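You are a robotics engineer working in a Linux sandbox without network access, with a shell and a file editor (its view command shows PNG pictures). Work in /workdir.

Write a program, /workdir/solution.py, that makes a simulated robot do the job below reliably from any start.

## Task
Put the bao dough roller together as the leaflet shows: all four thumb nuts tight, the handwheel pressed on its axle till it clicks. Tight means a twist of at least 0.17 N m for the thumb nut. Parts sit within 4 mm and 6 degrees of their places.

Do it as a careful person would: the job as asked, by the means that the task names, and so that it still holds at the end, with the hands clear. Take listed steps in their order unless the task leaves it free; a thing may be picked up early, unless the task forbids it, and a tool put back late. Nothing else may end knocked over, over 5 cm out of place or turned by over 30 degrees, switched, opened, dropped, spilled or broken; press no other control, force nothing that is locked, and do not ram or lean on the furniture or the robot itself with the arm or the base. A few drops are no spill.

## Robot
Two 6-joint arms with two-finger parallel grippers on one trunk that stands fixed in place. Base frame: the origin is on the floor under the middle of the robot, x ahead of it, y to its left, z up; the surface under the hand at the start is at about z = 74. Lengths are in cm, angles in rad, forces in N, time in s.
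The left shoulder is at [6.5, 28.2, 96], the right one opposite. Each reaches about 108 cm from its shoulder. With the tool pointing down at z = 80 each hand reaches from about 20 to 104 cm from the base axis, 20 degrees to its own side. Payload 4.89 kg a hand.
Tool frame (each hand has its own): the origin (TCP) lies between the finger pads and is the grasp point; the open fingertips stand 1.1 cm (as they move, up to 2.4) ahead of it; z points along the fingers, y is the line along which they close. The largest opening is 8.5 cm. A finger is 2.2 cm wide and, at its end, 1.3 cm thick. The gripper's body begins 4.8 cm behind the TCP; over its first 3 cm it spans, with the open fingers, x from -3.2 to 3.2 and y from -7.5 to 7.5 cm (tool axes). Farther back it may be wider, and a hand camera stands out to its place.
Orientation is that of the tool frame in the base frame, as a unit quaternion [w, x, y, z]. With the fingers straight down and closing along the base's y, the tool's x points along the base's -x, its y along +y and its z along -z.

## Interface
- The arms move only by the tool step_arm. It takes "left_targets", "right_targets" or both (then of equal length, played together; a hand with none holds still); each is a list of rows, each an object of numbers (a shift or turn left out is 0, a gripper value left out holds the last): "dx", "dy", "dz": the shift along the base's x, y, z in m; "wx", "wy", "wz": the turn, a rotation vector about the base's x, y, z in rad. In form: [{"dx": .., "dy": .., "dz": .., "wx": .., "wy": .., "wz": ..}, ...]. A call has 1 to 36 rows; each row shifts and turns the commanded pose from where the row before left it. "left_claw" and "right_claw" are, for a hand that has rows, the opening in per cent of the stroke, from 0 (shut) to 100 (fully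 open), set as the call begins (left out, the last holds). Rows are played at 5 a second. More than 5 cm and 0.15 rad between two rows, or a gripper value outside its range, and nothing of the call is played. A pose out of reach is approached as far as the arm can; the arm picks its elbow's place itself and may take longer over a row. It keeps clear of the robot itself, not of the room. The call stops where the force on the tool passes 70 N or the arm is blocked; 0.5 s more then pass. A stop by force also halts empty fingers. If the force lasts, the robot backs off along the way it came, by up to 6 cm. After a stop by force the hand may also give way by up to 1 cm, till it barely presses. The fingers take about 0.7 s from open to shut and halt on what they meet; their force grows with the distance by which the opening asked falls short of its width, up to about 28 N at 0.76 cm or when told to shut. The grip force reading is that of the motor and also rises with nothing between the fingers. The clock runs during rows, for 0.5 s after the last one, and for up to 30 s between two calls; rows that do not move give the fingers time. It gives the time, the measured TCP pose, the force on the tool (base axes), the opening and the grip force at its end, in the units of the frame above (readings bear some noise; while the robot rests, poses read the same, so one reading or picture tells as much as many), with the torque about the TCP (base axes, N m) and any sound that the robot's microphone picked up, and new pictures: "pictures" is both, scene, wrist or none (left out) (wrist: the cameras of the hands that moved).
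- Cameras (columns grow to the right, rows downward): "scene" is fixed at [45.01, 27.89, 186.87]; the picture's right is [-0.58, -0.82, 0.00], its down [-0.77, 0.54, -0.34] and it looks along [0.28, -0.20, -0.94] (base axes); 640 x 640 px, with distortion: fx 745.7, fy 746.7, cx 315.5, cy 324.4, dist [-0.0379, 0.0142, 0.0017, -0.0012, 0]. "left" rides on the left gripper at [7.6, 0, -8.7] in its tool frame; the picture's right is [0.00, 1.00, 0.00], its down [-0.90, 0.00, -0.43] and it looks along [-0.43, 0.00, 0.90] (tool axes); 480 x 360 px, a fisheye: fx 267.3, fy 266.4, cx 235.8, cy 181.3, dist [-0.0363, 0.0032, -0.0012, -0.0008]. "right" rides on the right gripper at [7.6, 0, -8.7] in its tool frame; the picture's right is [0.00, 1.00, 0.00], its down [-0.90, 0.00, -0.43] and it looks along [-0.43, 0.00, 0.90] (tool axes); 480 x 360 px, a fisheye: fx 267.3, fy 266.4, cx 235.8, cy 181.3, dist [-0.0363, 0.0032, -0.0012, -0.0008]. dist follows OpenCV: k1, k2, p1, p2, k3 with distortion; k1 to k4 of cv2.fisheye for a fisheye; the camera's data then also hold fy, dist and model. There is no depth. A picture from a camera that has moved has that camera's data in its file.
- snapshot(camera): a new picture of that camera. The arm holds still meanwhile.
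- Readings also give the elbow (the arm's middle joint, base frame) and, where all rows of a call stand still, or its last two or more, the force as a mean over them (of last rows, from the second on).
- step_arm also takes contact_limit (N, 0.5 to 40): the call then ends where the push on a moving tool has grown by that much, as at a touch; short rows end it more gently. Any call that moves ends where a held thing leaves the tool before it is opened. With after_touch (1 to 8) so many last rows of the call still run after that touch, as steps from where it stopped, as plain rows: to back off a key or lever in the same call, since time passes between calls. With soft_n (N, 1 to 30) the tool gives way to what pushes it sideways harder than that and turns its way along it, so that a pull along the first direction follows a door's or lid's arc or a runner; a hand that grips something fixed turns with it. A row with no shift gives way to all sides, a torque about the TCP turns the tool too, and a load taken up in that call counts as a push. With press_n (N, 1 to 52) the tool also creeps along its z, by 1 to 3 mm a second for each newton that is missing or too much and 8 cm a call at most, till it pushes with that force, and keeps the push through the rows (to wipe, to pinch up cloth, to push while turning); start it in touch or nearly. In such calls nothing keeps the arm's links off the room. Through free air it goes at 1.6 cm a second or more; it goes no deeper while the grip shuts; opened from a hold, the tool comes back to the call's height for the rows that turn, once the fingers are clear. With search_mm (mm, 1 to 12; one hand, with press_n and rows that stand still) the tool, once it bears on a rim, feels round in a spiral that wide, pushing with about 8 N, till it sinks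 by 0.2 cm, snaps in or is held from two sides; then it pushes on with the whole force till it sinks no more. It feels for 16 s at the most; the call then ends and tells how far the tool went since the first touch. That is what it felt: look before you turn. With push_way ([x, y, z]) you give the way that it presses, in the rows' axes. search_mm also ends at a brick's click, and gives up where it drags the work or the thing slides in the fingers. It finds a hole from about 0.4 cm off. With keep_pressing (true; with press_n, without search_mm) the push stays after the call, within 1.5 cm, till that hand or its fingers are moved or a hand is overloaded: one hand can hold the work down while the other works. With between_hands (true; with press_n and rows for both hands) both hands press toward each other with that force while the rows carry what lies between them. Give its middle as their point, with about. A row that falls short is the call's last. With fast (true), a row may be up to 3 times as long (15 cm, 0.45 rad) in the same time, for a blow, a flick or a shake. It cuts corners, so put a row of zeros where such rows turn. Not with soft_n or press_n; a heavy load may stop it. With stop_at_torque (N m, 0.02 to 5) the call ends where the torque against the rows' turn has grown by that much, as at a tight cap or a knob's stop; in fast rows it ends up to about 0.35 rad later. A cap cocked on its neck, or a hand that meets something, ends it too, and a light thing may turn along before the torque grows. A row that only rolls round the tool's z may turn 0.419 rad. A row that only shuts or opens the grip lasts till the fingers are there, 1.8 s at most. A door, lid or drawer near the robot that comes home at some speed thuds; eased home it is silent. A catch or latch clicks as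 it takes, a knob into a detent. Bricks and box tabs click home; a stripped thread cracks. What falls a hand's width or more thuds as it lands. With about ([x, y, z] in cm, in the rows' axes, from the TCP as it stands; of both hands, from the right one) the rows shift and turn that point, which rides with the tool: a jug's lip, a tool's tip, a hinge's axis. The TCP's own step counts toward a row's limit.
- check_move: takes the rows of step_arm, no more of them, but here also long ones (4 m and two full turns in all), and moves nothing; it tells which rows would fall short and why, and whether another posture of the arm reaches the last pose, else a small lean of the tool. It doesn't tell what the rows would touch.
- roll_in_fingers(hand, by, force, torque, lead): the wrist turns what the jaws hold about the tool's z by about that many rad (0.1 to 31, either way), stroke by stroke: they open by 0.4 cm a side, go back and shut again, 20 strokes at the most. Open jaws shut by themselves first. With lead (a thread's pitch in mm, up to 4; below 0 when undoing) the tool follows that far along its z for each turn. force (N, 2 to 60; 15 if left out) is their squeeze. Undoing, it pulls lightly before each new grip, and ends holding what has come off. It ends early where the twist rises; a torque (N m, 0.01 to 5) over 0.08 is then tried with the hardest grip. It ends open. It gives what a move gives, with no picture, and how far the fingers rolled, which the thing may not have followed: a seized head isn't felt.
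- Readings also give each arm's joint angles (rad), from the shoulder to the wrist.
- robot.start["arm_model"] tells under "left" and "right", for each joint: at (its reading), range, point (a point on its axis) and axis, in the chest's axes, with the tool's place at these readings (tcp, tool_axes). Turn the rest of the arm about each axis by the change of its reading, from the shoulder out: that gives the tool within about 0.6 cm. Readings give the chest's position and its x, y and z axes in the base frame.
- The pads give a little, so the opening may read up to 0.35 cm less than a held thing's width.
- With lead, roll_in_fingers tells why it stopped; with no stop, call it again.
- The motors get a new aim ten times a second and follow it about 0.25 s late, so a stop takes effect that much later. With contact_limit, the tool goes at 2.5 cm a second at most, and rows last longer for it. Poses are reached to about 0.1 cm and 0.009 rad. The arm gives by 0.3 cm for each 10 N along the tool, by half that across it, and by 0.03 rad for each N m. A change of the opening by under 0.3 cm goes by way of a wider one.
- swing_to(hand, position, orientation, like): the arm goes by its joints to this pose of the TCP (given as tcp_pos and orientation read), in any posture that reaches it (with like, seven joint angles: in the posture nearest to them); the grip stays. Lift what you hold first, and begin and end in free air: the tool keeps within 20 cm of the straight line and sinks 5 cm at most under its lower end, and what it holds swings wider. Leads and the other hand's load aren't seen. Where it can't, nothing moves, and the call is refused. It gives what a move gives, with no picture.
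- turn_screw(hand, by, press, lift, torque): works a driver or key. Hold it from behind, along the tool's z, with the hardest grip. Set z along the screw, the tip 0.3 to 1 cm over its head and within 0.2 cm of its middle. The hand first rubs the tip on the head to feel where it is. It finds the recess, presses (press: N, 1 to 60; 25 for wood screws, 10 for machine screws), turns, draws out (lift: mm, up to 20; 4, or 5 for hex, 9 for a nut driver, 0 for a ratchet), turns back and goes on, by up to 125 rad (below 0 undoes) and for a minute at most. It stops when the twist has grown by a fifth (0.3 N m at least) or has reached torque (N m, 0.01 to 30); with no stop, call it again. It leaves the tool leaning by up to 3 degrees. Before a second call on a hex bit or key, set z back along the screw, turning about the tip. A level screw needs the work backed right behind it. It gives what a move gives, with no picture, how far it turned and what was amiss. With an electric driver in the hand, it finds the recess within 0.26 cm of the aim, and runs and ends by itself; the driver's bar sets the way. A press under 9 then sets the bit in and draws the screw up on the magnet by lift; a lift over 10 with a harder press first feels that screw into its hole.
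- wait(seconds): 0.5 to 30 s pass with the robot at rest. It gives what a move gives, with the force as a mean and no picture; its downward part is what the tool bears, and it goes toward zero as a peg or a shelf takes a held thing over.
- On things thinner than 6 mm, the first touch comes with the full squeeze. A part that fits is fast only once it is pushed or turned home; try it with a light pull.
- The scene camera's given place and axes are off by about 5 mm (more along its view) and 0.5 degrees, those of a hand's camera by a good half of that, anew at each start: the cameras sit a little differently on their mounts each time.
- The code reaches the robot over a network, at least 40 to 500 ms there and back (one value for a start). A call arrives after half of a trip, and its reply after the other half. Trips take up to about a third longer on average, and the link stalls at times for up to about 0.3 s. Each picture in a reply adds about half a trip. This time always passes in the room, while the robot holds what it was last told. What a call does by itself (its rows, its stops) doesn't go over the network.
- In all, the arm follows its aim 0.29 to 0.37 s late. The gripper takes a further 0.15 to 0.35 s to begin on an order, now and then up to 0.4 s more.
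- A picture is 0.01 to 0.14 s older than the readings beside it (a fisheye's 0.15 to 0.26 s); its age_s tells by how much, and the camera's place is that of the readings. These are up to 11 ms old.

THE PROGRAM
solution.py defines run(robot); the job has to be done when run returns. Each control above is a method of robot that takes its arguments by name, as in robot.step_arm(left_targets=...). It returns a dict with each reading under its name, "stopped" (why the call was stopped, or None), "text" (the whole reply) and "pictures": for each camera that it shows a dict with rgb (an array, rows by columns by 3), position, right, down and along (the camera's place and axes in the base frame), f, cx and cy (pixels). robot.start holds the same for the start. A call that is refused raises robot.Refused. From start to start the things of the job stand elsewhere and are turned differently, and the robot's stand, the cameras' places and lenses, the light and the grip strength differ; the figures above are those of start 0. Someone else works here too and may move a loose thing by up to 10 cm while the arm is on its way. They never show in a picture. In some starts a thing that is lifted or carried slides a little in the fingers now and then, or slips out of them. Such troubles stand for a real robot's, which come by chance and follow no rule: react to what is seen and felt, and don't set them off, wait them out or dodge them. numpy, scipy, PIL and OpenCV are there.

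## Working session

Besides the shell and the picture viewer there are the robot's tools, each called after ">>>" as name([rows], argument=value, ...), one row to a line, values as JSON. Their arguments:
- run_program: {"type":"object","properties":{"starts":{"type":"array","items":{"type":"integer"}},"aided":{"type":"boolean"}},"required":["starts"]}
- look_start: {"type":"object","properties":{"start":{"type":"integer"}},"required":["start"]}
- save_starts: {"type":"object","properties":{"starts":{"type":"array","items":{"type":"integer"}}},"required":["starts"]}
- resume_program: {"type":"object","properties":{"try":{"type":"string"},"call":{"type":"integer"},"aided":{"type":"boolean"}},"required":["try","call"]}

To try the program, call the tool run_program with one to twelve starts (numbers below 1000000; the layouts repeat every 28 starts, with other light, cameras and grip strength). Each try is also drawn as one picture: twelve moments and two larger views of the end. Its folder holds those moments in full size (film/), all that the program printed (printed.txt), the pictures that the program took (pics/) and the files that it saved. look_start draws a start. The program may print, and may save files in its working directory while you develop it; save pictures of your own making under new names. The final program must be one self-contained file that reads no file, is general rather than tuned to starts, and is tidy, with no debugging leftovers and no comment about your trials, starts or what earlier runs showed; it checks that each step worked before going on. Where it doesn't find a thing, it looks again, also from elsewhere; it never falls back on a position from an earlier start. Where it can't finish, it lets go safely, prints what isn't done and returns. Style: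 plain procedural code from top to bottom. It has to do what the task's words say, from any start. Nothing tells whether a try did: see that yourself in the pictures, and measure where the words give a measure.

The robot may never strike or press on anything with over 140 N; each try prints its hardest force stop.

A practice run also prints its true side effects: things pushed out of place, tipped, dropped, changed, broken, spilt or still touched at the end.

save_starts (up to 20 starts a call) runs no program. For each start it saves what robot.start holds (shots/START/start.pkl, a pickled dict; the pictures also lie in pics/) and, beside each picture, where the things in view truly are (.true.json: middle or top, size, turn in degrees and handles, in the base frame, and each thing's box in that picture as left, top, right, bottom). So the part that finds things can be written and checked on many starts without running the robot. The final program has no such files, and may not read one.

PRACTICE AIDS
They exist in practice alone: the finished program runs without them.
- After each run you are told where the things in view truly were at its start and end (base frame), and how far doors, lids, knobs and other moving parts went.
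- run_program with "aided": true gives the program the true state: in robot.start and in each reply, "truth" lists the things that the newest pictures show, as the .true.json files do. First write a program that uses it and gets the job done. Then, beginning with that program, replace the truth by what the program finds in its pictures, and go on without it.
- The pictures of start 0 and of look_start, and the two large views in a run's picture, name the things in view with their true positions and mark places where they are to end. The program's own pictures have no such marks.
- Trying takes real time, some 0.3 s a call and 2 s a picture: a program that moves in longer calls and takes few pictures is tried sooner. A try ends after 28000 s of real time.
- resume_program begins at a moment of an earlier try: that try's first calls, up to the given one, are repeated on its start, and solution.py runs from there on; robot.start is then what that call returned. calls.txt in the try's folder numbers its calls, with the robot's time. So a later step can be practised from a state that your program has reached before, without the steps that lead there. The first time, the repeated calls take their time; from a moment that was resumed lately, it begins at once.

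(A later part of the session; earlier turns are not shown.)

```bash
cd /workdir; cat src/f_look.py
```

```text
# ---------------------------------------------------------------- looking round

PARTS = (["finger guard", "feed shelf", "dough tray", "handwheel", "wooden roller", "steel roller"]
         + ["brass block", "white block", "black block"] * 2 + ["thumb nut"] * 4)


def go(hand, *poses, **options):
    stopped = move(hand, *poses, **options)
    if stopped:
        raise Trouble(f"the {hand} hand was stopped: {stopped}")


def travel(hand, pose, **options):
    """Up, across above everything, and down to the pose."""
    go(hand, aloft(state["aim"][hand]), aloft(pose), pose, **options)


def view_of(hand, reading):
    gap = reading[hand + "_finger_gap"]
    return make_view(reading["pictures"][hand], tool(hand, reading), state["mount"][hand], gap)


def look(hand, *poses, **options):
    go(hand, *poses, rest=2, pictures="wrist", **options)
    return view_of(hand, state["reading"])


def park(hand):
    parked = hand_pose((54, 44 * SIDE[hand], 102))
    if length(tool(hand)[:3, 3] - parked[:3, 3]) > 1:
        travel(hand, parked)


def use(hand):
    park("left" if hand == "right" else "right")


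def sweep(yaw):
    """Each hand pictures its half of the table. Gives (hand, reading) for each picture."""
    shots = []
    for hand, side in SIDE.items():
        use(hand)
        for x, y, lean in ((68, 38, 0), (88, 37, 0.2), (86, 12, 0.2), (68, 12, 0)):
            travel(hand, hand_pose((x, y * side, 97), yaw * side, -lean * Y), gap=8.5, rest=2, pictures="wrist")
            shots.append((hand, state["reading"]))
    return shots


def views_of(shots):
    return [view_of(*shot) for shot in shots]


def views_round(spot, near, things):
    """Views of a spot from three sides, from this near if the things leave room."""
    hand, views = "left" if spot[1] > 0 else "right", []
    use(hand)
    for yaw in (-1.9, 0, 1.9):
        for far, lean in product(range(near, 24, 3), (0, 0.2, 0.4, 0.6)):
            pose = hand_pose(spot, yaw, -lean * Y) @ shift(4, 0, -far)
            if pose[2, 3] > TABLE + 8 and within_reach(hand, pose) and has_room(pose, 8.5, things, 2, DESCENT):
                travel(hand, pose, gap=8.5, rest=2, pictures="wrist")
                views.append(view_of(hand, state["reading"]))
                break
    return views


def find_base():
    """Find the roller's base and calibrate each hand's camera on it. Gives the pictures of the table."""
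    shots = []
    for yaw in (0, 1.2, -1.2):
        shots += sweep(yaw)
        base = find("base", search_area(views_of(shots), *AHEAD), [], yaws=0.6)
        if base:
            break
    else:
        raise Trouble("the roller's base is not to be seen")
    for hand in ("right", "left"):
        use(hand)
        views, side = views_of(shot for shot in shots if shot[0] == hand), SIDE[hand]
        for dx, dy, yaw, tilt in ((0, 0, QUARTER * side, 0.1), (-2, 0, 0, 0), (0, 3 * side, -QUARTER * side, -0.2)):
            views.append(look(hand, hand_pose(base["pose"][:3, 3] + [dx, dy, 16], yaw) @ turn(tilt * Y)))
        base["pose"], correction, support = calibrate(views, base["pose"])
        dev.log("calibrated", hand, base["pose"][:2, 3], rotvec(base["pose"]), correction[:3, 3], support)  #dev
        if support < 0.5:
            raise Trouble("the roller's base is not to be made out")
        state["mount"][hand] = state["mount"][hand] @ correction
    state["base"] = base["pose"]
    state["things"].append(base)
    return shots


def find_stands(area):
    """Find the leaflet, which stands behind the base, and the rest that the rollers lie on."""
    things, off = state["things"], area["spots"] - state["base"][:3, 3]
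    behind = {**area, "spots": area["spots"][(off[:, 0] > 14) & (np.abs(off[:, 1]) < 25)]}
    leaflet = find("leaflet", behind, things, [turn(-np.pi / 3 * Y)], 0.3)
    things += [leaflet] * bool(leaflet)
    rest = find("full rest", area, things)
    dev.log("stands", bool(leaflet), bool(rest))  #dev
    if rest:
        wooden_top = line((-3.3, -5, 4.1), (-3.3, 5, 4.1))[:, :3]
        dev.log("wood", [share_of("wood", area, carry(rest["pose"] @ turn(a * Z), wooden_top)) for a in (0, np.pi)])  #dev
        pose = max((rest["pose"] @ turn(yaw * Z) for yaw in (0, np.pi)),
                   key=lambda pose: share_of("wood", area, carry(pose, wooden_top)))
        things += [thing_at("rest", pose), thing_at("wooden roller", pose @ shift(-3.3, 0, 0.5)),
                   thing_at("steel roller", pose @ shift(3.3, 0, 0.5))]


def loose(name=None):
    return [t for t in state["things"] if t["name"] in PARTS and not t["fitted"] and name in (None, t["name"])]


def missing():
    names = [t["name"] for t in state["things"]]
    return [name for k, name in enumerate(PARTS) if names.count(name) <= PARTS[:k].count(name)]


def still_there(thing, views):
    pose, support = fit(thing, thing["pose"], views, ON_TABLE, others(thing))
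    dev.log("    stock", thing["name"], round(support, 2), level=1 + (support > 0.55))  #dev
    there = support > (0.36 if "roller" in thing["name"] else 0.5)
    if there:
        thing["pose"] = pose
    return there


def take_stock():
    """Find the base and all that lies on the table, if need be with more pictures from elsewhere."""
    views = views_of(find_base())
    area = search_area(views, *bench())
    find_stands(area)
    for yaw in (1.2, -1.2, None):
        for name in missing():
            thing = find(name, area, state["things"])
            state["things"] += [thing] * bool(thing)
            dev.log("found", name, *([thing["pose"][:3, 3], dev.err(thing)] if thing else [None]))  #dev
        if yaw and missing():
            views += views_of(sweep(yaw))
            area = search_area(views, *bench())


def hunt(name, last):
    """Look for a part round the pose that it last had, first from afar and then closely."""
    guesses = [lifted(last, -fall) for fall in np.arange(0, last[2, 3] - TABLE + 0.4, 0.8)]
    spot, views, found = np.array([*middle(name, last)[:2], TABLE + 2]), [], []
    for reach, near in ((14, 16), (3, 9)):
        views += views_round(spot, near, state["things"] + found)
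        dev.keep_hunt(name, last, guesses, spot, reach, views)  #dev
        area = search_area(views, spot[:2] - reach, spot[:2] + reach, state["things"])
        thing = find_fallen(name, area, state["things"], guesses)
        if not thing:
            return
        guesses, spot, found = [thing["pose"]], middle(name, thing["pose"]), [thing]
    dev.overlay(views[-1], thing, thing["pose"], "hunt")  #dev
    state["things"] += found


def look_again():
    """Check all loose parts, and search for those that have moved: round their last places, then everywhere."""
    views = views_of(sweep(0))
    gone = [thing for thing in loose() if thing["disturbed"] or not still_there(thing, views)]
    for thing in gone:
        state["things"] = others(thing)
    for thing in gone:
        hunt(thing["name"], thing["pose"])
    for yaw in (1.2, -1.2):
        if missing():
            views += views_of(sweep(yaw))
        for name in missing():
            thing = find_fallen(name, search_area(views, *bench(), state["things"]), state["things"], [])
            if thing:
                hunt(name, thing["pose"])
```

```bash
cd /workdir; cat src/g_act.py
```

```text
# ---------------------------------------------------------------- handling

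IN_HAND = (0.03, 0.02, 0.4, 0.01, 0.04, 0.003)
IN_SEAT = (0.2, 0.2, 0.25, 0.03, 0.03, 0.02)
ON_STUD = (0.03, 0.03, 0.4, 0, 0, 0)
PITCH, THREAD_START = 1.25, 0.75
# The twists (N m) asked for in turn; all are over the 0.17 of a tight nut. A weak grip slips before the higher ones.
TWISTS = (0.24, 0.24, 0.24, 0.24, 0.23, 0.22, 0.21, 0.2, 0.19, 0.19, 0.19)


def over(seat, height):
    return seat @ shift(0, 0, height)


def sight(thing, views, leeway=ON_TABLE):
    """Correct the thing's pose from new views; the last with a clear line to it must show it about there."""
    views = [view for view in views if len(visible_edges(view, thing, thing["pose"], others(thing))) > 15]
    pose = fit(thing, thing["pose"], views, leeway, others(thing))[0]
    support = fit(thing, pose, views[-1:], 0.2 * np.array(leeway), others(thing))[1]
    off = length(pose[:3, 3] - thing["pose"][:3, 3])
    dev.log("    sight", thing["name"], pose[:3, 3], "off", round(off, 3), "support", round(support, 2), dev.err({**thing, "pose": pose}))  #dev
    if views: dev.overlay(views[-1], thing, pose, f"s{support:.2f} o{off:.2f}")  #dev
    if support < 0.33 or off > 1:
        raise Trouble(f"the {thing['name']} is not where it should be")
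    thing["pose"] = pose


def pick(thing, plan):
    """Close the fingers on the thing. Gives the load: the plan with the thing and its pose in the tool's frame."""
    hand, grip = plan["hand"], plan["grip"]["pose"]
    thing["disturbed"] = True
    state["failed"].append(thing["pose"] @ grip)
    use(hand)
    travel(hand, aloft(thing["pose"] @ grip), gap=plan["gap"])
    views = [look(hand, lifted(thing["pose"] @ grip, 6))]
    sight(thing, views)
    views.append(look(hand, thing["pose"] @ grip, step=0.6, contact_limit=6))
    sight(thing, views)
    go(hand, thing["pose"] @ grip)
    go(hand, gap=0, rest=1, gain=0)
    go(hand, rest=2, gain=0)
    dev.log("    gap", finger_gap(hand), state["reading"][hand + "_gripper_force"], state["reading"][hand + "_force"])  #dev
    if not holding(plan):
        go(hand, gap=plan["gap"], rest=1, gain=0)
        raise Trouble(f"the fingers missed the {thing['name']}")
    state["failed"].pop()
    off = (inv(tool(hand)) @ thing["pose"] @ grip)[:3, 3]
    state["load"] = {**plan, "thing": thing, "held": shift(off * [1, 0, 1]) @ inv(grip),
                     "home": thing["pose"] if stands(thing) else plan["seat"]}
    return state["load"]


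def stands(thing):
    return thing["pose"][2, 2] > 0.9999 and thing["pose"][2, 3] < TABLE + 0.51


def holding(plan):
    return max(plan["grip"]["width"] - 0.5, 0.12) < finger_gap(plan["hand"]) < plan["grip"]["width"] + 0.4


def check_hold(load, view):
    """See how the thing sits in the fingers now: it may have slid down, sagged or fallen out."""
    hand, thing = load["hand"], load["thing"]
    if not holding(load):
        dev.log("    LOST", finger_gap(hand), [q for q in state["reading"].get("truth", []) if q["name"] == thing["name"]])  #dev
        raise Trouble(f"the {thing['name']} has slipped out")
    axes = view["tool"] @ shift(0, 0, tip_length(finger_gap(hand)) - 0.6)
    level = unit(np.cross(axes[:3, 1], Z))
    axes[:3, :3] = np.c_[level, axes[:3, 1], np.cross(level, axes[:3, 1])]
    pose, support = fit(thing, view["tool"] @ load["held"], [view], IN_HAND, (), axes)
    dev.log("    in hand", (pose - view["tool"] @ load["held"])[:3, 3], rotvec(inv(view["tool"]) @ pose @ inv(load["held"])), "support", round(support, 2), "gap", finger_gap(hand), dev.err({**thing, "pose": pose}), "prior", dev.err({**thing, "pose": view["tool"] @ load["held"]}))  #dev
    dev.overlay(view, thing, pose, f"h{support:.2f}")  #dev
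    if support > 0.3:
        load["held"] = inv(view["tool"]) @ pose


def tool_for(load, pose):
    return pose @ inv(load["held"])


def height_over(load, seat):
    return (inv(seat) @ tool(load["hand"]) @ load["held"])[2, 3]


def route(load, poses):
    """The tool's way through the poses, raised no higher than it takes for hand and load to pass over everything."""
    thing, path, heights = load["thing"], [state["aim"][load["hand"]]], []
    points = np.vstack([hand_shape(load["grip"]["width"])[1][::4], corners(thing["name"], load["held"])[::2]])
    for pose in poses:
        path += way(path[-1], pose, 2.5)
    for at in path:
        swept = carry(at, points)
        lift = LOW - swept[:, 2].min()
        for other in others(thing):
            while gap_to([other], swept + lift * Z).min() < 1.3:
                lift += 0.7
        heights.append(at[2, 3] + lift)
    heights = maximum_filter1d([path[0][2, 3], *heights, path[-1][2, 3]], 5)[1:-1]
    heights = np.minimum(np.maximum.accumulate(heights), np.maximum.accumulate(heights[::-1])[::-1])
    return [lifted(at, height - at[2, 3]) for at, height in zip(path, heights)]


def bring(load, pose):
    """Carry the load to this pose, round the roller rather than over it, and look at it there."""
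    hand, goal = load["hand"], tool_for(load, pose)
    bends = carry(state["base"], [(u, v, 0) for u in (-10, 12.5) for v in (-17, 0, 17)])
    detours = [route(load, [shift(*(bend - pose[:3, 3])[:2], 0) @ goal, goal]) for bend in bends]
    detours = [path for path in detours if all(spare_reach(hand, at) > 1.2 for at in path[1:])]
    paths = [route(load, [goal])] + detours
    costs = [sum((at[2, 3] - TABLE) ** 2 for at in path) for path in paths]
    path = paths[np.argmin([0.8 * costs[0], *costs[1:]])]
    go(hand, path[0], step=0.8, contact_limit=20)
    dev.carry(load, path)  #dev
    check_hold(load, look(hand, *path[1:], goal, step=2.8))


def release(load, wider=0.5):
    """Open the fingers and draw back. Gives a view of the thing."""
    hand = load["hand"]
    go(hand, gap=load["grip"]["width"] + wider, rest=1, gain=0)
    state["load"] = None
    go(hand, lifted(state["aim"][hand], 2), step=1)
    return look(hand, lifted(tool(hand), 4))


def set_down(load, spot):
    """Put the load down on the table. Gives a view of it."""
    bring(load, lifted(spot, 4.5))
    if not move(load["hand"], tool_for(load, lifted(spot, 1)), step=0.6, contact_limit=6):
        move(load["hand"], tool_for(load, lifted(spot, -0.5)), step=0.15, contact_limit=4)
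    load["thing"]["pose"] = spot
    return release(load, load["gap"] - load["grip"]["width"])


def approach(load, pose):
    """Bring the load along its z to the pose in short stages, so that the arm's steady error is averaged out."""
    for k in range(1, 6):
        if move(load["hand"], tool_for(load, over(pose, 0.3 * (5 - k))), gain=1 / k, contact_limit=10):
            break


def lower(load, seat, height, step, limit):
    """Lower the load to this height over the seat, or till it bears on something. Gives the height reached."""
    hand = load["hand"]
    move(hand, tool_for(load, over(seat, height)), step=step, gain=0.2, contact_limit=limit)
    dev.log("    down", (inv(seat) @ tool(hand) @ load["held"])[:3, 3], state["reading"][hand + "_force"])  #dev
    if height_over(load, seat) > height + 0.55 or not holding(load):
        check_hold(load, look(hand, gain=0))
    return height_over(load, seat)


def spiral(load, k):
    return load["seat"] @ shift(load["play"] * np.sqrt(k) * np.array([np.cos(2.4 * k), np.sin(2.4 * k), 0]))


def insert(load, goal, beyond, limit):
    """Lower the load to the goal height over its seat, feeling round for the way wherever it catches."""
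    bring(load, shift(load["aside"] * state["base"][:3, 0]) @ over(load["seat"], load["entry"] + 2))
    approach(load, over(load["seat"], load["entry"] + 0.3))
    for k in range(12):
        height = lower(load, spiral(load, k), goal - beyond, 0.15, limit)
        if height < goal + load["snug"] + 0.025 * k:
            return
        move(load["hand"], tool_for(load, over(spiral(load, k + 1), height + 0.5)), step=0.3, contact_limit=15)
    raise Trouble(f"the {load['name']} does not go in")


def check_seat(thing, seat, views):
    thing["pose"] = seat
    sight(thing, views, IN_SEAT)
    points = thing["edges"][:, :3]
    off = carry(inv(seat) @ thing["pose"], points) - points
    dev.log("    seated", (inv(seat) @ thing["pose"])[:3, 3], np.degrees(rotvec(inv(seat) @ thing["pose"])), "top", off[:, 2].max().round(2), "side", length(off[:, :2]).max().round(2))  #dev
    return off[:, 2].max() < 0.36 and length(off[:, :2]).max() < 0.55


def put(load):
    """Thread the thing onto its studs or pins, or lay it into its bed, and see that it sits."""
    hand = load["hand"]
    insert(load, load["drop"], 0.1 if load["drop"] else 0.25, 10)
    load["thing"]["pose"] = load["seat"]
    views = [release(load)]
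    above = aloft(tool(hand))
    views.append(look(hand, above, max((above @ shift(0, y, 0) for y in (-7, 7)), key=lambda p: spare_reach(hand, p))))
    if not check_seat(load["thing"], load["seat"], views):
        raise Trouble(f"the {load['name']} does not sit right")


def screw(load):
    """Set the nut on its stud and run it down till the twist twice rises to the torque asked for."""
    hand, thing, seat = load["hand"], load["thing"], load["seat"]
    if not begun(thing, load):
        insert(load, THREAD_START, 0.45, 6)
        if height_over(load, seat) < THREAD_START - 0.3:
            for key in ("held", "home"):
                load[key] = load[key] @ shift(0, 0, 1.4) @ turn(np.pi * X)
            raise Trouble("the thumb nut is upside down and misses the thread")
    tight = 0
    for twist in TWISTS:
        thing["pose"] = over(seat, max(height_over(load, seat), 0))
        state["load"] = None
        reading = order("roll_in_fingers", hand=hand, by=12.5, force=15, torque=twist, lead=PITCH)
        dev.text(height_over(load, seat), yaw_and_lean(tool(hand))[0], yaw_and_lean(state["aim"][hand])[0])  #dev
        tight = tight + 1 if "rose to the torque" in (reading["stopped"] or "") else 0
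        state["aim"][hand] = tool(hand)
        sight(thing, [look(hand, gain=0)], ON_STUD)
        height = (inv(seat) @ thing["pose"])[2, 3]
        if tight == 2:
            break
        load["held"] = inv(load["grip"]["pose"])
        go(hand, tool_for(load, over(seat, max(height, 0.1))), step=0.2, contact_limit=8)
    if tight < 2 or height > THREAD_START:
        raise Trouble("the thumb nut does not run down")
    go(hand, lifted(state["aim"][hand], 3), step=1)


def press(load):
    """Push the handwheel onto the axle till it clicks, try it with a light pull, and leave the roller centred."""
    hand, seat, clear = load["hand"], load["seat"], load["entry"] + 2.2
    outward = seat[:3, 2]
    if not begun(load["thing"], load):
        bring(load, over(seat, clear))
        approach(load, over(seat, load["entry"] + 0.6))
    for k in range(4):
        lower(load, spiral(load, k), 0.1, 0.1, 6)
        order("step_arm", **{hand + "_targets": [{"dx": 0}] * 10},
              press_n=25, search_mm=4, push_way=(-outward).tolist())
        dev.text(height_over(load, seat), list(state["reading"]))  #dev
        state["aim"][hand] = tool(hand)
        stopped = move(hand, shift(1.6 * outward) @ tool(hand), step=0.06, contact_limit=4)
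        dev.text(height_over(load, seat))  #dev
        if stopped and state["clicked"] and holding(load):
            go(hand, shift(-0.3 * outward) @ tool(hand), step=0.1)
            go(hand, gap=7, rest=1, gain=0)
            state["load"] = None
            look(hand, tool(hand) @ shift(0, 0, -6), step=1)  #dev
            return go(hand, tool(hand) @ shift(0, 0, -6), step=1)
        check_hold(load, look(hand, gain=0))
    move(hand, tool_for(load, over(seat, clear)), step=0.3, contact_limit=10)
    raise Trouble("the handwheel does not click on")


# ---------------------------------------------------------------- the job

def let_go():
    """Put down what a hand still holds, and raise both hands."""
    load = state["load"]
    if load:
        hand = load["hand"]
        move(hand, rest=4, gain=0)
        load["thing"]["pose"] = tool(hand) @ load["held"]
        if holding(load):
            try:
                set_down(load, load["home"])
            except Trouble as trouble:
                print(trouble)
                load["thing"]["pose"] = tool(hand) @ load["held"]
                move(hand, gap=load["gap"], rest=1, gain=0)
    state["load"] = None
    for hand in SIDE:
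        if tool(hand)[2, 3] < HIGH - 1:
            move(hand, aloft(tool(hand)), step=1, contact_limit=15)


def begun(thing, step):
    """Whether the thing is already in line with its seat and no higher than its entry."""
    off = inv(step["seats"][0]) @ thing["pose"]
    return length(off[:2, 3]) < 0.5 and off[2, 2] > 0.98 and off[2, 3] < step["entry"] + 0.2


def set_upright(thing):
    """Stand a fallen part up on the table, in several turns if need be. Gives it as it was found again."""
    for _ in range(4):
        if stands(thing):
            return thing
        plan = plan_righting(thing)
        dev.plan("righting", plan)  #dev
        if plan is None:
            raise Trouble(f"there is no way to take the fallen {thing['name']}")
        set_down(pick(thing, plan), plan["seat"])
        state["things"] = others(thing)
        hunt(thing["name"], plan["seat"])
        if thing["name"] in missing():
            raise Trouble(f"the {thing['name']} is not to be seen")
        thing = state["things"][-1]
    raise Trouble(f"the {thing['name']} does not stand up")


def stage(thing, step, obstacles):
    """Move the thing to a spot from which it can go straight to its seat."""
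    plan = plan_halfway(thing, endings(thing, step), obstacles)
    dev.plan("halfway", plan)  #dev
    if plan is None:
        raise Trouble(f"there is no way to take the {thing['name']}")
    sight(thing, [set_down(pick(thing, plan), plan["seat"])])
    thing["disturbed"] = False


def make_room(steps):
    """Move the parts that could no longer be taken once the roller stands."""
    finished = [thing_at(step["name"], step["seats"][0]) for step in steps[:-1]]
    for step in {step["name"]: step for step in steps[2:]}.values():
        for thing in loose(step["name"]):
            thing = set_upright(thing)
            if not next(takes(thing["pose"], any_grip(thing), [state["things"][0]] + finished), None):
                dev.log("MAKE ROOM", thing["name"])  #dev
                stage(thing, step, finished)


def fit_part(step):
    name, seat = step["name"], step["seats"][0]
    work = {"thumb nut": screw, "handwheel": press}.get(name, put)
    if not loose(name):
        raise Trouble(f"no {name} is to be seen")
    thing = min(loose(name), key=lambda t: length(t["pose"][:3, 3] - seat[:3, 3]) + 100 * stands(t))
    dev.log("STEP", name, thing["pose"][:3, 3])  #dev
    if begun(thing, step) and work is put:
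        found = thing["pose"]
        if check_seat(thing, seat, views_round(middle(name, seat), 9, state["things"])):
            return thing.update(pose=seat, fitted=True)
        thing["pose"] = found
    finishes = endings(thing, step)
    if begun(thing, step) and work is not put:
        thing["pose"] = over(seat, (inv(seat) @ thing["pose"])[2, 3])
    else:
        thing = set_upright(thing)
        if not next(takes(thing["pose"], finishes, others(thing)), None):
            stage(thing, step, [])
    plan = next(takes(thing["pose"], finishes, others(thing)), None)
    dev.plan("direct", plan)  #dev
    if plan is None:
        raise Trouble(f"there is no way to take the {name}")
    work(pick(thing, plan))
    thing.update(pose=plan["seat"], fitted=True)


def persist(action, *arguments):
    """Try an action; where it fails, let go, look round and try again. Tells whether it worked."""
    for attempt in range(7):
        try:
            if attempt:
                let_go()
                look_again()
            action(*arguments)
            return True
        except Trouble as trouble:
            print(trouble)
            dev.log("TROUBLE", trouble)  #dev
    return False


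def run(robot):
    state.update(robot=robot, reading=robot.start, aim={}, mount={}, things=[], failed=[], load=None, clicked=False)
    for hand in SIDE:
        state["aim"][hand] = tool(hand)
        state["mount"][hand] = MOUNT
    to_do = steps(np.eye(4))
    try:
        take_stock()
        to_do = steps(state["base"])
        persist(make_room, to_do)
        to_do = dev.select(to_do)  #dev
        while to_do and persist(fit_part, to_do[0]):
            to_do.pop(0)
        let_go()
        for hand in SIDE:
            park(hand)
    except Trouble as trouble:
        print(trouble)
        let_go()
    print("Not fitted: " + ", ".join(step["name"] for step in to_do) if to_do else "The roller is put together.")
```

```bash
cd /workdir; cat src/c_vision.py src/c2_find.py
```

```text
# ---------------------------------------------------------------- pictures

def make_view(picture, tool_pose, mount, gap):
    """A hand camera's picture with the camera's pose and with what the fingers leave clear of it."""
    view = {"image": cv2.GaussianBlur(picture["rgb"].astype(np.float32), (0, 0), 0.6),
            "focal": np.array([picture["f"], picture["fy"]]), "centre": np.array([picture["cx"], picture["cy"]]),
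            "dist": picture["dist"], "pose": tool_pose @ mount, "tool": tool_pose, "fingers": blinds(gap)}
    view["rgb"] = picture["rgb"]  #dev
    height, width = view["image"].shape[:2]
    clear = in_picture(view, np.stack(np.meshgrid(np.arange(width), np.arange(height)), -1)).astype(np.uint8)
    for centre, half, _ in view["fingers"]:
        rim = carry(tool_pose, rims((centre, half + 0.15, None), 1.0)[:, :3])
        cv2.fillConvexPoly(clear, cv2.convexHull(project(view, rim).astype(np.int32)), 0)
    view["clear"], view["unexplained"] = clear, np.ones_like(clear)
    pixels = view["image"][clear > 0][::7]
    view["table colour"] = np.median(pixels[np.ptp(pixels, axis=1) < 0.3 * pixels.max(1)], axis=0)
    return view


def project(view, points):
    """Pixels of base-frame points in a hand camera's fisheye picture."""
    p = (points - view["pose"][:3, 3]) @ view["pose"][:3, :3]
    radius = np.hypot(p[..., 0], p[..., 1]) + 1e-9
    angle = np.minimum(np.arctan2(radius, p[..., 2]), 1.4)
    bent = angle * np.polyval([*view["dist"][::-1], 1], angle ** 2) / radius
    return p[..., :2] * bent[..., None] * view["focal"] + view["centre"]


def sample(image, pixels):
    """The image at pixels of the shape (rows, columns, 2)."""
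    return cv2.remap(image, pixels.astype(np.float32), None, cv2.INTER_LINEAR, borderMode=cv2.BORDER_REPLICATE)


def in_picture(view, pixels):
    height, width = view["image"].shape[:2]
    inside = (pixels > 4).all(-1) & (pixels < [width - 5, height - 5]).all(-1)
    return inside & (length(pixels - view["centre"]) < view["focal"][0])


def in_sight(view, points, others):
    """Which points lie in the picture, behind neither the fingers nor the other things."""
    eye = view["pose"][:3, 3]
    pixels = project(view, points)
    seen = in_picture(view, pixels)
    seen[seen] = view["unexplained"][tuple(pixels[seen].round().astype(int).T[::-1])] > 0
    for solids, pose, grow in [(view["fingers"], view["tool"], 0.08)] + [(t["solids"], t["pose"], 0) for t in others]:
        back = inv(pose)
        seen &= ~hidden(solids, carry(back, points), carry(back, eye), grow)
    return seen


def visible_edges(view, shape, pose, others):
    """The edge samples that the view should show, thinned out, less creases that are round or crowd a contour."""
    eye = carry(inv(pose), view["pose"][:3, 3])
    edges = outline(shape, eye)
    edges = edges[~hidden(shape["solids"], edges[:, :3], eye)]
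    edges = edges[in_sight(view, carry(pose, edges[:, :3]), others)]
    points = edges[:, :3]
    crease = edges[:, 6] > 0
    crease &= hidden(shape["solids"], points, points + 0.4 * unit(points - eye), -0.005)
    pixels = project(view, carry(pose, points))
    along = unit(project(view, carry(pose, points + 0.01 * edges[:, 3:6])) - pixels)
    crowded = ((length(pixels[crease, None] - pixels[~crease]) < 4.5)
               & (np.abs(along[crease] @ along[~crease].T) > 0.9)).any(1)
    keep = np.delete(np.arange(len(edges)), np.flatnonzero(crease)[crowded | (edges[crease, 6] > 1)])
    return edges[keep[np.unique(pixels[keep] // 2.5 @ [1, 1000], return_index=True)[1]]]


def without(things, view):
    """The view less the edges of these things, the leaflet's print, the nuts' knurls and all beyond the table."""
    unexplained = np.ones_like(view["clear"])
    for thing in things:
        if thing["name"] == "base":
            rim = carry(thing["pose"], rectangle(BENCH.mean(0), BENCH[1] - BENCH[0] - 1.2)[:, :3])
            unexplained &= cv2.fillPoly(np.zeros_like(unexplained), [project(view, rim).astype(np.int32)], 1)
        edges = visible_edges(view, thing, thing["pose"], [t for t in things if t is not thing])
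        ends = [project(view, carry(thing["pose"], edges[:, :3] + s * edges[:, 3:6])) for s in (-0.15, 0.15)]
        cv2.polylines(unexplained, list(np.stack(ends, 1).round().astype(np.int32)), False, 0, 3)
        border = {"leaflet": 30, "thumb nut": 6}.get(thing["name"])
        if border:
            hull = cv2.convexHull(project(view, corners(thing["name"], thing["pose"])).astype(np.int32))
            cv2.fillConvexPoly(unexplained, hull, 0)
            cv2.polylines(unexplained, [hull], True, 0, border)
    return {**view, "unexplained": unexplained}


def edge_profiles(view, edges, pose, reach):
    """Look across each edge sample, up to reach pixels, for the picture's edges.

    Gives the samples' points, how their pixel moves across the edge with the point,
    and for each half pixel across the contrast of an edge that lies there, and its exact offset.
    """
    points = carry(pose, edges[:, :3])
    pixels = project(view, points)
    slope = np.stack([project(view, points + 0.01 * a) - pixels for a in (X, Y, Z)], -1) / 0.01
    along = unit(np.einsum("nij,nj->ni", slope, edges[:, 3:6] @ pose[:3, :3].T))
    across = along[:, ::-1] * [1, -1]
    steps = np.arange(-reach - 0.5, reach + 0.6, 0.5)
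    probe = pixels[:, None] + steps[:, None] * across[:, None]
    change = [sum(sample(view["image"], probe + s * along[:, None] + d * across[:, None]) for s in (-1, 0, 1))
              for d in (-0.6, 0.6)]
    contrast = length(change[1] - change[0]) / (change[0].mean((1, 2))[:, None] + 90)
    before, top, after = contrast[:, :-2], contrast[:, 1:-1], contrast[:, 2:]
    offsets = steps[1:-1] + 0.25 * np.clip((after - before) / (2 * top - before - after + 1e-9), -1, 1)
    return points, np.einsum("ni,nij->nj", across, slope), top * ((top >= before) & (top > after)), offsets


def strength_of(contrast):
    return np.clip((contrast - 0.02) / 0.06, 0, 1)


def match_edges(view, edges, pose, reach):
    """As edge_profiles, but with only the likeliest edge of each sample: its offset and its strength from 0 to 1."""
    points, slope, contrast, offsets = edge_profiles(view, edges, pose, reach)
    best = np.arange(len(points)), (contrast * np.exp(-(offsets / reach) ** 2)).argmax(1)
    return points, slope, offsets[best], strength_of(contrast[best])


def leverage(pose, points, slope):
    """How the matched edges move in the picture as the pose shifts along and turns about its own axes."""
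    slope = slope @ pose[:3, :3]
    return np.hstack([slope, np.cross(carry(inv(pose), points), slope)])


def solve(J, offset, strength, reach, stiffness, moved):
    """The step that best explains the offsets, wrong matches aside, and the share of edges that it explains."""
    step = np.zeros(J.shape[1])
    for _ in range(4):
        weighted = J.T * strength / (1 + ((offset - J @ step) / (0.25 * reach)) ** 2) ** 2 / reach
        step = np.linalg.solve(weighted @ J + np.diag(stiffness), weighted @ offset - stiffness * moved)
    return step, float(np.mean(strength * np.exp(-(offset - J @ step) ** 2)))


def scan(J, contrast, leeway):
    """Of many steps within the leeway, the one that puts most edge samples on edges."""
    merit = strength_of(contrast) + np.minimum(contrast, 0.3)
    middle, rows = merit.shape[1] // 2, np.arange(len(J))
    merit = np.max([np.roll(merit, k, 1) * np.exp(-(k / 3) ** 2) for k in range(-4, 5)], 0)
    merit[:, [0, -1]] = 0
    draws = np.random.default_rng(0).normal(size=(3, 1500, 6))
    best = np.zeros((1, 6))
    for draw, spread in zip(draws, (1, 0.25, 0.1)):
        tried = np.vstack([best, best[np.arange(len(draw)) % len(best)] + spread * draw])
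        cells = np.clip(2 * (tried * leeway) @ J.T + middle + 0.5, 0, 2 * middle).astype(int)
        best = tried[np.argsort(0.01 * length(tried * (leeway > 1e-4)) ** 2 - merit[rows, cells].mean(1))[:30]]
    return best[0] * leeway


def fit(shape, pose, views, leeway, others=(), axes=None):
    """Move the pose till the shape's edges lie on those of the pictures.

    leeway: how far it may move along and about each of the axes (a frame; level and at its origin if left out).
    Gives the pose and the share of its edges that were found.
    """
    start = shift(pose[:3, 3]) if axes is None else axes
    frame, own, leeway = start, inv(start) @ pose, np.array(leeway) + 1e-5
    for k, reach in enumerate((30, 4, 3, 2, 2, 2)):
        pose = frame @ own
        if k < 2:
            edges = [visible_edges(view, shape, pose, others) for view in views]
        if sum(len(e) for e in edges) < 12:
            return pose, 0.0
        if k == 0:
            every = sum(len(e) for e in edges) // 500 + 1
            found = [edge_profiles(view, e[::every], pose, reach) for view, e in zip(views, edges) if len(e)]
            points, slope, contrast, _ = map(np.concatenate, zip(*found))
            step = scan(leverage(frame, points, slope), contrast, leeway)
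        else:
            found = [match_edges(view, e, pose, reach) for view, e in zip(views, edges) if len(e)]
            points, slope, offset, strength = map(np.concatenate, zip(*found))
            moved = inv(start) @ frame
            step, support = solve(leverage(frame, points, slope), offset, strength, reach, leeway ** -2,
                                  np.r_[moved[:3, 3], rotvec(moved)])
        frame = frame @ nudge(step)
    return frame @ own, support


def calibrate(views, base):
    """Fit the base's pose and the camera's true place on its mount to views from all sides."""
    shape, correction = SHAPES["base"], np.eye(4)
    stiffness = 1 / np.array([3, 3, 1e-3, 1e-5, 1e-5, 0.2] + [0.4] * 3 + [0.006] * 3) ** 2
    for reach in (14, 14, 10, 10, 7, 7, 5, 4, 3, 3, 2, 2, 2):
        found = []
        for view in views:
            view = {**view, "pose": view["pose"] @ correction}
            edges = visible_edges(view, shape, base, ())
            if len(edges):
                points, slope, offset, strength = match_edges(view, edges, base, reach)
                J = [leverage(pose, points, sign * slope) for pose, sign in ((base, 1), (view["pose"], -1))]
                found.append((np.hstack(J), offset, strength))
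        J, offset, strength = map(np.concatenate, zip(*found))
        moved = np.r_[np.zeros(6), correction[:3, 3], rotvec(correction)]
        step, support = solve(J, offset, strength, reach, stiffness, moved)
        base, correction = base @ nudge(step[:6]), correction @ nudge(step[6:])
    return base, correction, support


# ---------------------------------------------------------------- finding things on the table

CELL, LEVEL, MARGIN = 0.25, 0.7, 13
AHEAD = np.array([(54.0, -55.0), (112.0, 55.0)])
ON_TABLE = (0.35, 0.35, 0, 0, 0, 0.06)
TUMBLED = (0.4, 0.4, 0.4, 0.1, 0.1, 0.08)
COLOURS = ("red", "blue", "gold", "wood", "dark", "pale", "grey")


def colour_maps(image, table_colour):
    """How much each pixel is of each of the COLOURS, from 0 to 1; the table counts as grey."""
    red, green, blue = np.moveaxis(np.log((image + 6) / (table_colour + 6)), -1, 0)
    warm, yellow, light = red - green, green - blue, (red + green + blue) / 3
    plain = 1 - (np.hypot(warm, yellow) - 0.15) / 0.15
    maps = [(warm - 0.35) / 0.25,
            (blue - red - 0.3) / 0.25,
            np.minimum((yellow - 0.3) / 0.25, (0.7 - warm) / 0.2),
            np.minimum((yellow - 0.15) / 0.15, (0.6 - warm) / 0.2),
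            np.minimum((-light - 0.35) / 0.35, plain + 1),
            np.minimum((light + 0.15) / 0.3, plain),
            np.minimum((light + 0.9) / 0.3, plain)]
    return np.clip(np.stack(maps, -1), 0, 1).astype(np.float32)


def plan_view(views, low, high, height, doubt):
    """The plane at this height from above, averaged over the views: edges by 8 directions, then COLOURS; 0 to 250.

    doubt: the weight of seeing nothing, which dims what only a slanting view shows.
    """
    xs, ys = (np.arange(low[k], high[k], CELL) for k in (0, 1))
    points = np.stack(np.broadcast_arrays(xs[:, None], ys, TABLE + height), -1)
    total = np.zeros((len(xs), len(ys), 8 + len(COLOURS)), np.float32)
    weights = np.full((len(xs), len(ys), 1), doubt, np.float32)
    angles = np.arange(8, dtype=np.float32) * np.pi / 4
    for view in views:
        pixels = project(view, points).astype(np.float32)
        steep = np.clip(unit(view["pose"][:3, 3] - points)[..., 2:], 0, 1).astype(np.float32)
        usable = view["clear"] * view["unexplained"]
        weight = sample(usable, pixels)[..., None] * steep ** 4
        image = sample(view["image"], pixels)
        gx, gy = (cv2.Sobel(image, -1, *d) / (4 * image.mean(-1, keepdims=True) + 120) for d in ((0, 1), (1, 0)))
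        a, b = (gx * gx - gy * gy).sum(-1, keepdims=True), (2 * gx * gy).sum(-1, keepdims=True)
        size = np.hypot(a, b) + 1e-9
        aligned = np.maximum((a * np.cos(angles) + b * np.sin(angles)) / size, 0) ** 2
        aligned *= sample(cv2.erode(usable, np.ones((7, 7))), pixels)[..., None]
        edges = cv2.dilate(aligned * np.clip((np.sqrt(size) - 0.03) / 0.12, 0, 1), np.ones((3, 3)))
        total += weight * np.dstack([edges, colour_maps(image, view["table colour"])])
        weights += weight
    return (250 * total / weights).astype(np.uint8)


def stencil(shape, lie, top):
    """The edges from above of a shape that lies on the table in this way, and points of its upper and lower sides."""
    back = inv(lie)
    eye = carry(back, 1000 * Z)
    edges = outline(shape, eye)
    edges = edges[~hidden(shape["solids"], edges[:, :3] + 0.5 * back[:3, 2], eye, 0.03)]
    points, along = carry(lie, edges[:, :3]), edges[:, 3:6] @ lie[:3, :3].T
    keep = np.flatnonzero((np.abs(along[:, 2]) < 0.9) & (points[:, 2] < top))
    keep = keep[::len(keep) // 120 + 1]
    span = length(points[keep, :2]).max(initial=1)
    grid = np.linspace(-span, span, 48)
    columns = np.stack(np.meshgrid(grid, grid, np.arange(top, 0, -0.15), indexing="ij"), -1)
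    inside = distance(shape["solids"], carry(back, columns)) < 0.05
    covered = inside.any(-1) & ~inside[..., 0]
    inner = cv2.erode(covered.astype(np.uint8), np.ones((3, 3)))[covered]
    some = np.argsort(np.random.default_rng(0).random(len(inner)) - inner)[:24]
    columns, inside, rows = columns[covered][some], inside[covered][some], np.arange(len(some))
    upper, lower = columns[rows, inside.argmax(-1)], columns[rows, -1 - inside[:, ::-1].argmax(-1)]
    return points[keep], np.arctan2(along[keep, 0], -along[keep, 1]), upper, lower, span


def gap_to(things, points):
    """Each point's distance from the nearest of the things."""
    gaps = [distance(t["solids"], carry(inv(t["pose"]), points)) for t in things]
    return np.min([np.full(len(points), 99.0)] + gaps, 0)


def search_area(views, low, high, beneath=()):
    """Plan views of a part of the table at all heights, and the heights of the things that something may lie on."""
    views, corner = [without(beneath, view) for view in views], np.array([*low - MARGIN, TABLE])
    outlines = [carry(t["pose"], rims(solid)[:, :3]) - corner for t in beneath for solid in t["solids"]]
    top, doubt = (7.5 + STUD_TOP, 0.25) if beneath else (7.5, 0.02)
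    maps = np.stack([plan_view(views, low - MARGIN, high + MARGIN, z, doubt) for z in np.arange(0, top, LEVEL)])
    ground = np.zeros(maps.shape[1:3], np.float32)
    for points in sorted(outlines, key=lambda points: points[:, 2].max()):
        hull = cv2.convexHull((points[:, 1::-1] / CELL).round().astype(np.int32))
        cv2.fillConvexPoly(ground, hull, min(points[:, 2].max(), STUD_TOP))
    grounds = [cv2.morphologyEx(ground, way, np.ones((5, 5))) for way in (cv2.MORPH_OPEN, cv2.MORPH_DILATE)]
    spots = np.stack(np.meshgrid(*(np.arange(low[k], high[k], 2 * CELL) for k in (0, 1)), TABLE), -1).reshape(-1, 3)
    return {"views": views, "corner": corner, "maps": maps, "grounds": grounds[:1 + bool(beneath)], "spots": spots}


def share_of(colour, area, points):
    """How much these points of the area are of this colour."""
    rows, columns, levels = ((points - area["corner"]) / [CELL, CELL, LEVEL]).round().astype(int).T
    return area["maps"][levels, rows, columns, 8 + COLOURS.index(colour)].mean() / 250


def candidates(shape, lie, yaws, area, spots, count):
    """The likeliest scores and poses of the shape at these spots of the area, turned by up to yaws."""
    points, normals, upper, lower, span = stencil(shape, lie, min(12.4, LEVEL * len(area["maps"]) - 1))
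    maps, n = area["maps"], len(upper)
    if n < 4 or len(points) < 8:
        return []
    points = np.vstack([upper, points])
    _, rows, columns, channels = maps.shape
    starts = ((spots - area["corner"])[:, :2] / CELL).round().astype(int) @ [columns, 1]
    levels = (points[:, 2] / LEVEL).round().astype(int)
    best = np.zeros((len(spots), 3))
    for yaw, ground in product(np.linspace(-yaws, yaws, int(yaws * (3.2 * min(span, 12) + 2.5)) + 1), area["grounds"]):
        cells = (carry(turn(yaw * Z), points)[:, :2] / CELL).round().astype(int) @ [columns, 1]
        channel = np.r_[[8 + COLOURS.index(shape["colour"])] * n, ((normals + yaw) * 8 / np.pi).round().astype(int) % 8]
        index = (levels * rows * columns + cells) * channels + channel
        rest = np.zeros(len(spots))
        if ground.any():
            rest = (ground.take(starts[:, None] + cells[:n], mode="clip") - lower[:, 2]).max(1).clip(0)
        at = (starts + (rest / LEVEL).round().astype(int) * rows * columns)[:, None] * channels
        colour = maps.take(at + index[:n], mode="clip").mean(1) / 250
        likely = np.flatnonzero(colour > 0.3)
        score = colour[likely] * maps.take(at[likely] + index[n:], mode="clip").mean(1) / 250
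        better = score > best[likely, 0]
        best[likely[better]] = np.c_[score, rest[likely], np.full(len(likely), yaw)][better]
    found = []
    while len(found) < count and best[:, 0].max(initial=0) > 0.1:
        k = best[:, 0].argmax()
        score, rest, yaw = best[k]
        found.append((score, shift(spots[k] + rest * Z) @ turn(yaw * Z) @ lie))
        best[length(spots - spots[k]) < 1.2] = 0
    return found


def can_rest(name, pose, others):
    """Whether a thing at this pose would touch the table or one of the others without being sunk in them."""
    points = corners(name, pose) + 0.25 * Z
    gaps, low = gap_to(others, points), points[:, 2].min() - TABLE
    return low > -0.2 and np.mean(gaps == 0) < 0.35 and (
        min(low, gaps.min()) < 0.9
        or any(gap_to([thing_at(name, pose)], corners(t["name"], t["pose"])).min() < 0.7 for t in others))


def likeliest(name, poses, views, leeway, others):
    """Fit the thing from each pose. Gives each result and its share of edges found, those that explain most first."""
    results = []
    for pose in poses:
        pose, support = fit(SHAPES[name], pose, views, leeway, others, shift(middle(name, pose)))
        support *= can_rest(name, pose, others)
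        count = sum(len(visible_edges(view, SHAPES[name], pose, others)) for view in views)
        results.append(((support - 0.3) * count, pose, support))
        dev.log("      tried", name, middle(name, pose), pose[2, :3], round(support, 2), count, round(results[-1][0]), level=2)  #dev
    return [result[1:] for result in sorted(results, key=lambda result: -result[0])]


def crank_turns(name, pose):
    """The pose, and for the handwheel the same with its crank anywhere round."""
    return [pose @ turn(k * np.pi / 6 * Z) for k in range(12 if name == "handwheel" else 1)]


def flips(name, pose):
    """The poses that may be taken for this one: turned over about the thing's middle or about its lowest layer."""
    poses = [pose @ shift(pivot) @ turn(np.pi * axis) @ shift(-pivot)
             for pivot, axis in [*product([middle(name, np.eye(4))], (X, Y, Z)), (0.2 * Z, X)]]
    return [pose for pose in poses if pose[2, 2] > min(lie[2, 2] for lie in fallen_lies(name)) - 0.1]


def find(name, area, taken, lies=None, yaws=None):
    """The upright thing of this name that fits the area's pictures best, apart from the taken things, or None."""
    shape, best, merit = SHAPES[name], None, 0
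    spots = area["spots"][gap_to(taken, area["spots"] + 0.4 * Z) > 0.6]
    yaws = yaws or (np.pi if name in ("handwheel", "steel roller") else np.pi / 2)
    for lie in lies or upright_lies(name):
        for score, pose in candidates(shape, lie, yaws, area, spots, 4):
            pose, support = fit(shape, pose, area["views"], ON_TABLE, taken)
            dev.log("    candidate", name, pose[:2, 3], round(score, 2), round(support, 2), level=2)  #dev
            if support > 0.42 and support * score > merit:
                best, merit = pose, support * score
    if best is None:
        return None
    return thing_at(name, likeliest(name, crank_turns(name, best), area["views"], ON_TABLE, taken)[0][0])


def find_fallen(name, area, taken, guesses):
    """The part of this name in whatever way it lies in the area or at one of the guesses, or None."""
    views = area["views"]
    shaded = {**SHAPES[name], "colour": SHAPES[name]["colour"].replace("pale", "grey")}
    found = [c for lie in fallen_lies(name) for c in candidates(shaded, lie, np.pi, area, area["spots"], 2)]
    poses = guesses + [pose for _, pose in sorted(found, key=lambda c: -c[0])[:70]]
    if not poses:
        return None
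    poses = [other for pose, _ in likeliest(name, poses, views, TUMBLED, taken)[:3]
             for other in crank_turns(name, pose) + flips(name, pose)]
    pose, support = likeliest(name, poses, views, TUMBLED, taken)[0]
    dev.log("    fallen", name, middle(name, pose), "up", pose[2, :3], round(support, 2), dev.err(thing_at(name, pose)))  #dev
    if corners(name, pose)[:, 2].min() < TABLE + 0.3:
        pose = shift(*middle(name, pose)[:2], TABLE) @ grounded(name, pose)
    level = shift(*pose[:2, 3], TABLE) @ turn(np.arctan2(pose[1, 0], pose[0, 0]) * Z)
    level, level_support = likeliest(name, [level @ lie for lie in upright_lies(name)], views, ON_TABLE, taken)[0]
    off = np.abs(corners(name, pose) - corners(name, level))[:, 2].max()
    dev.log("    level", round(off, 2), round(level_support, 2), level=1.5)  #dev
    if off < 0.33 or (off < 0.9 and level_support > support - 0.15):
        pose = level
    return thing_at(name, pose) if support > 0.47 else None
```

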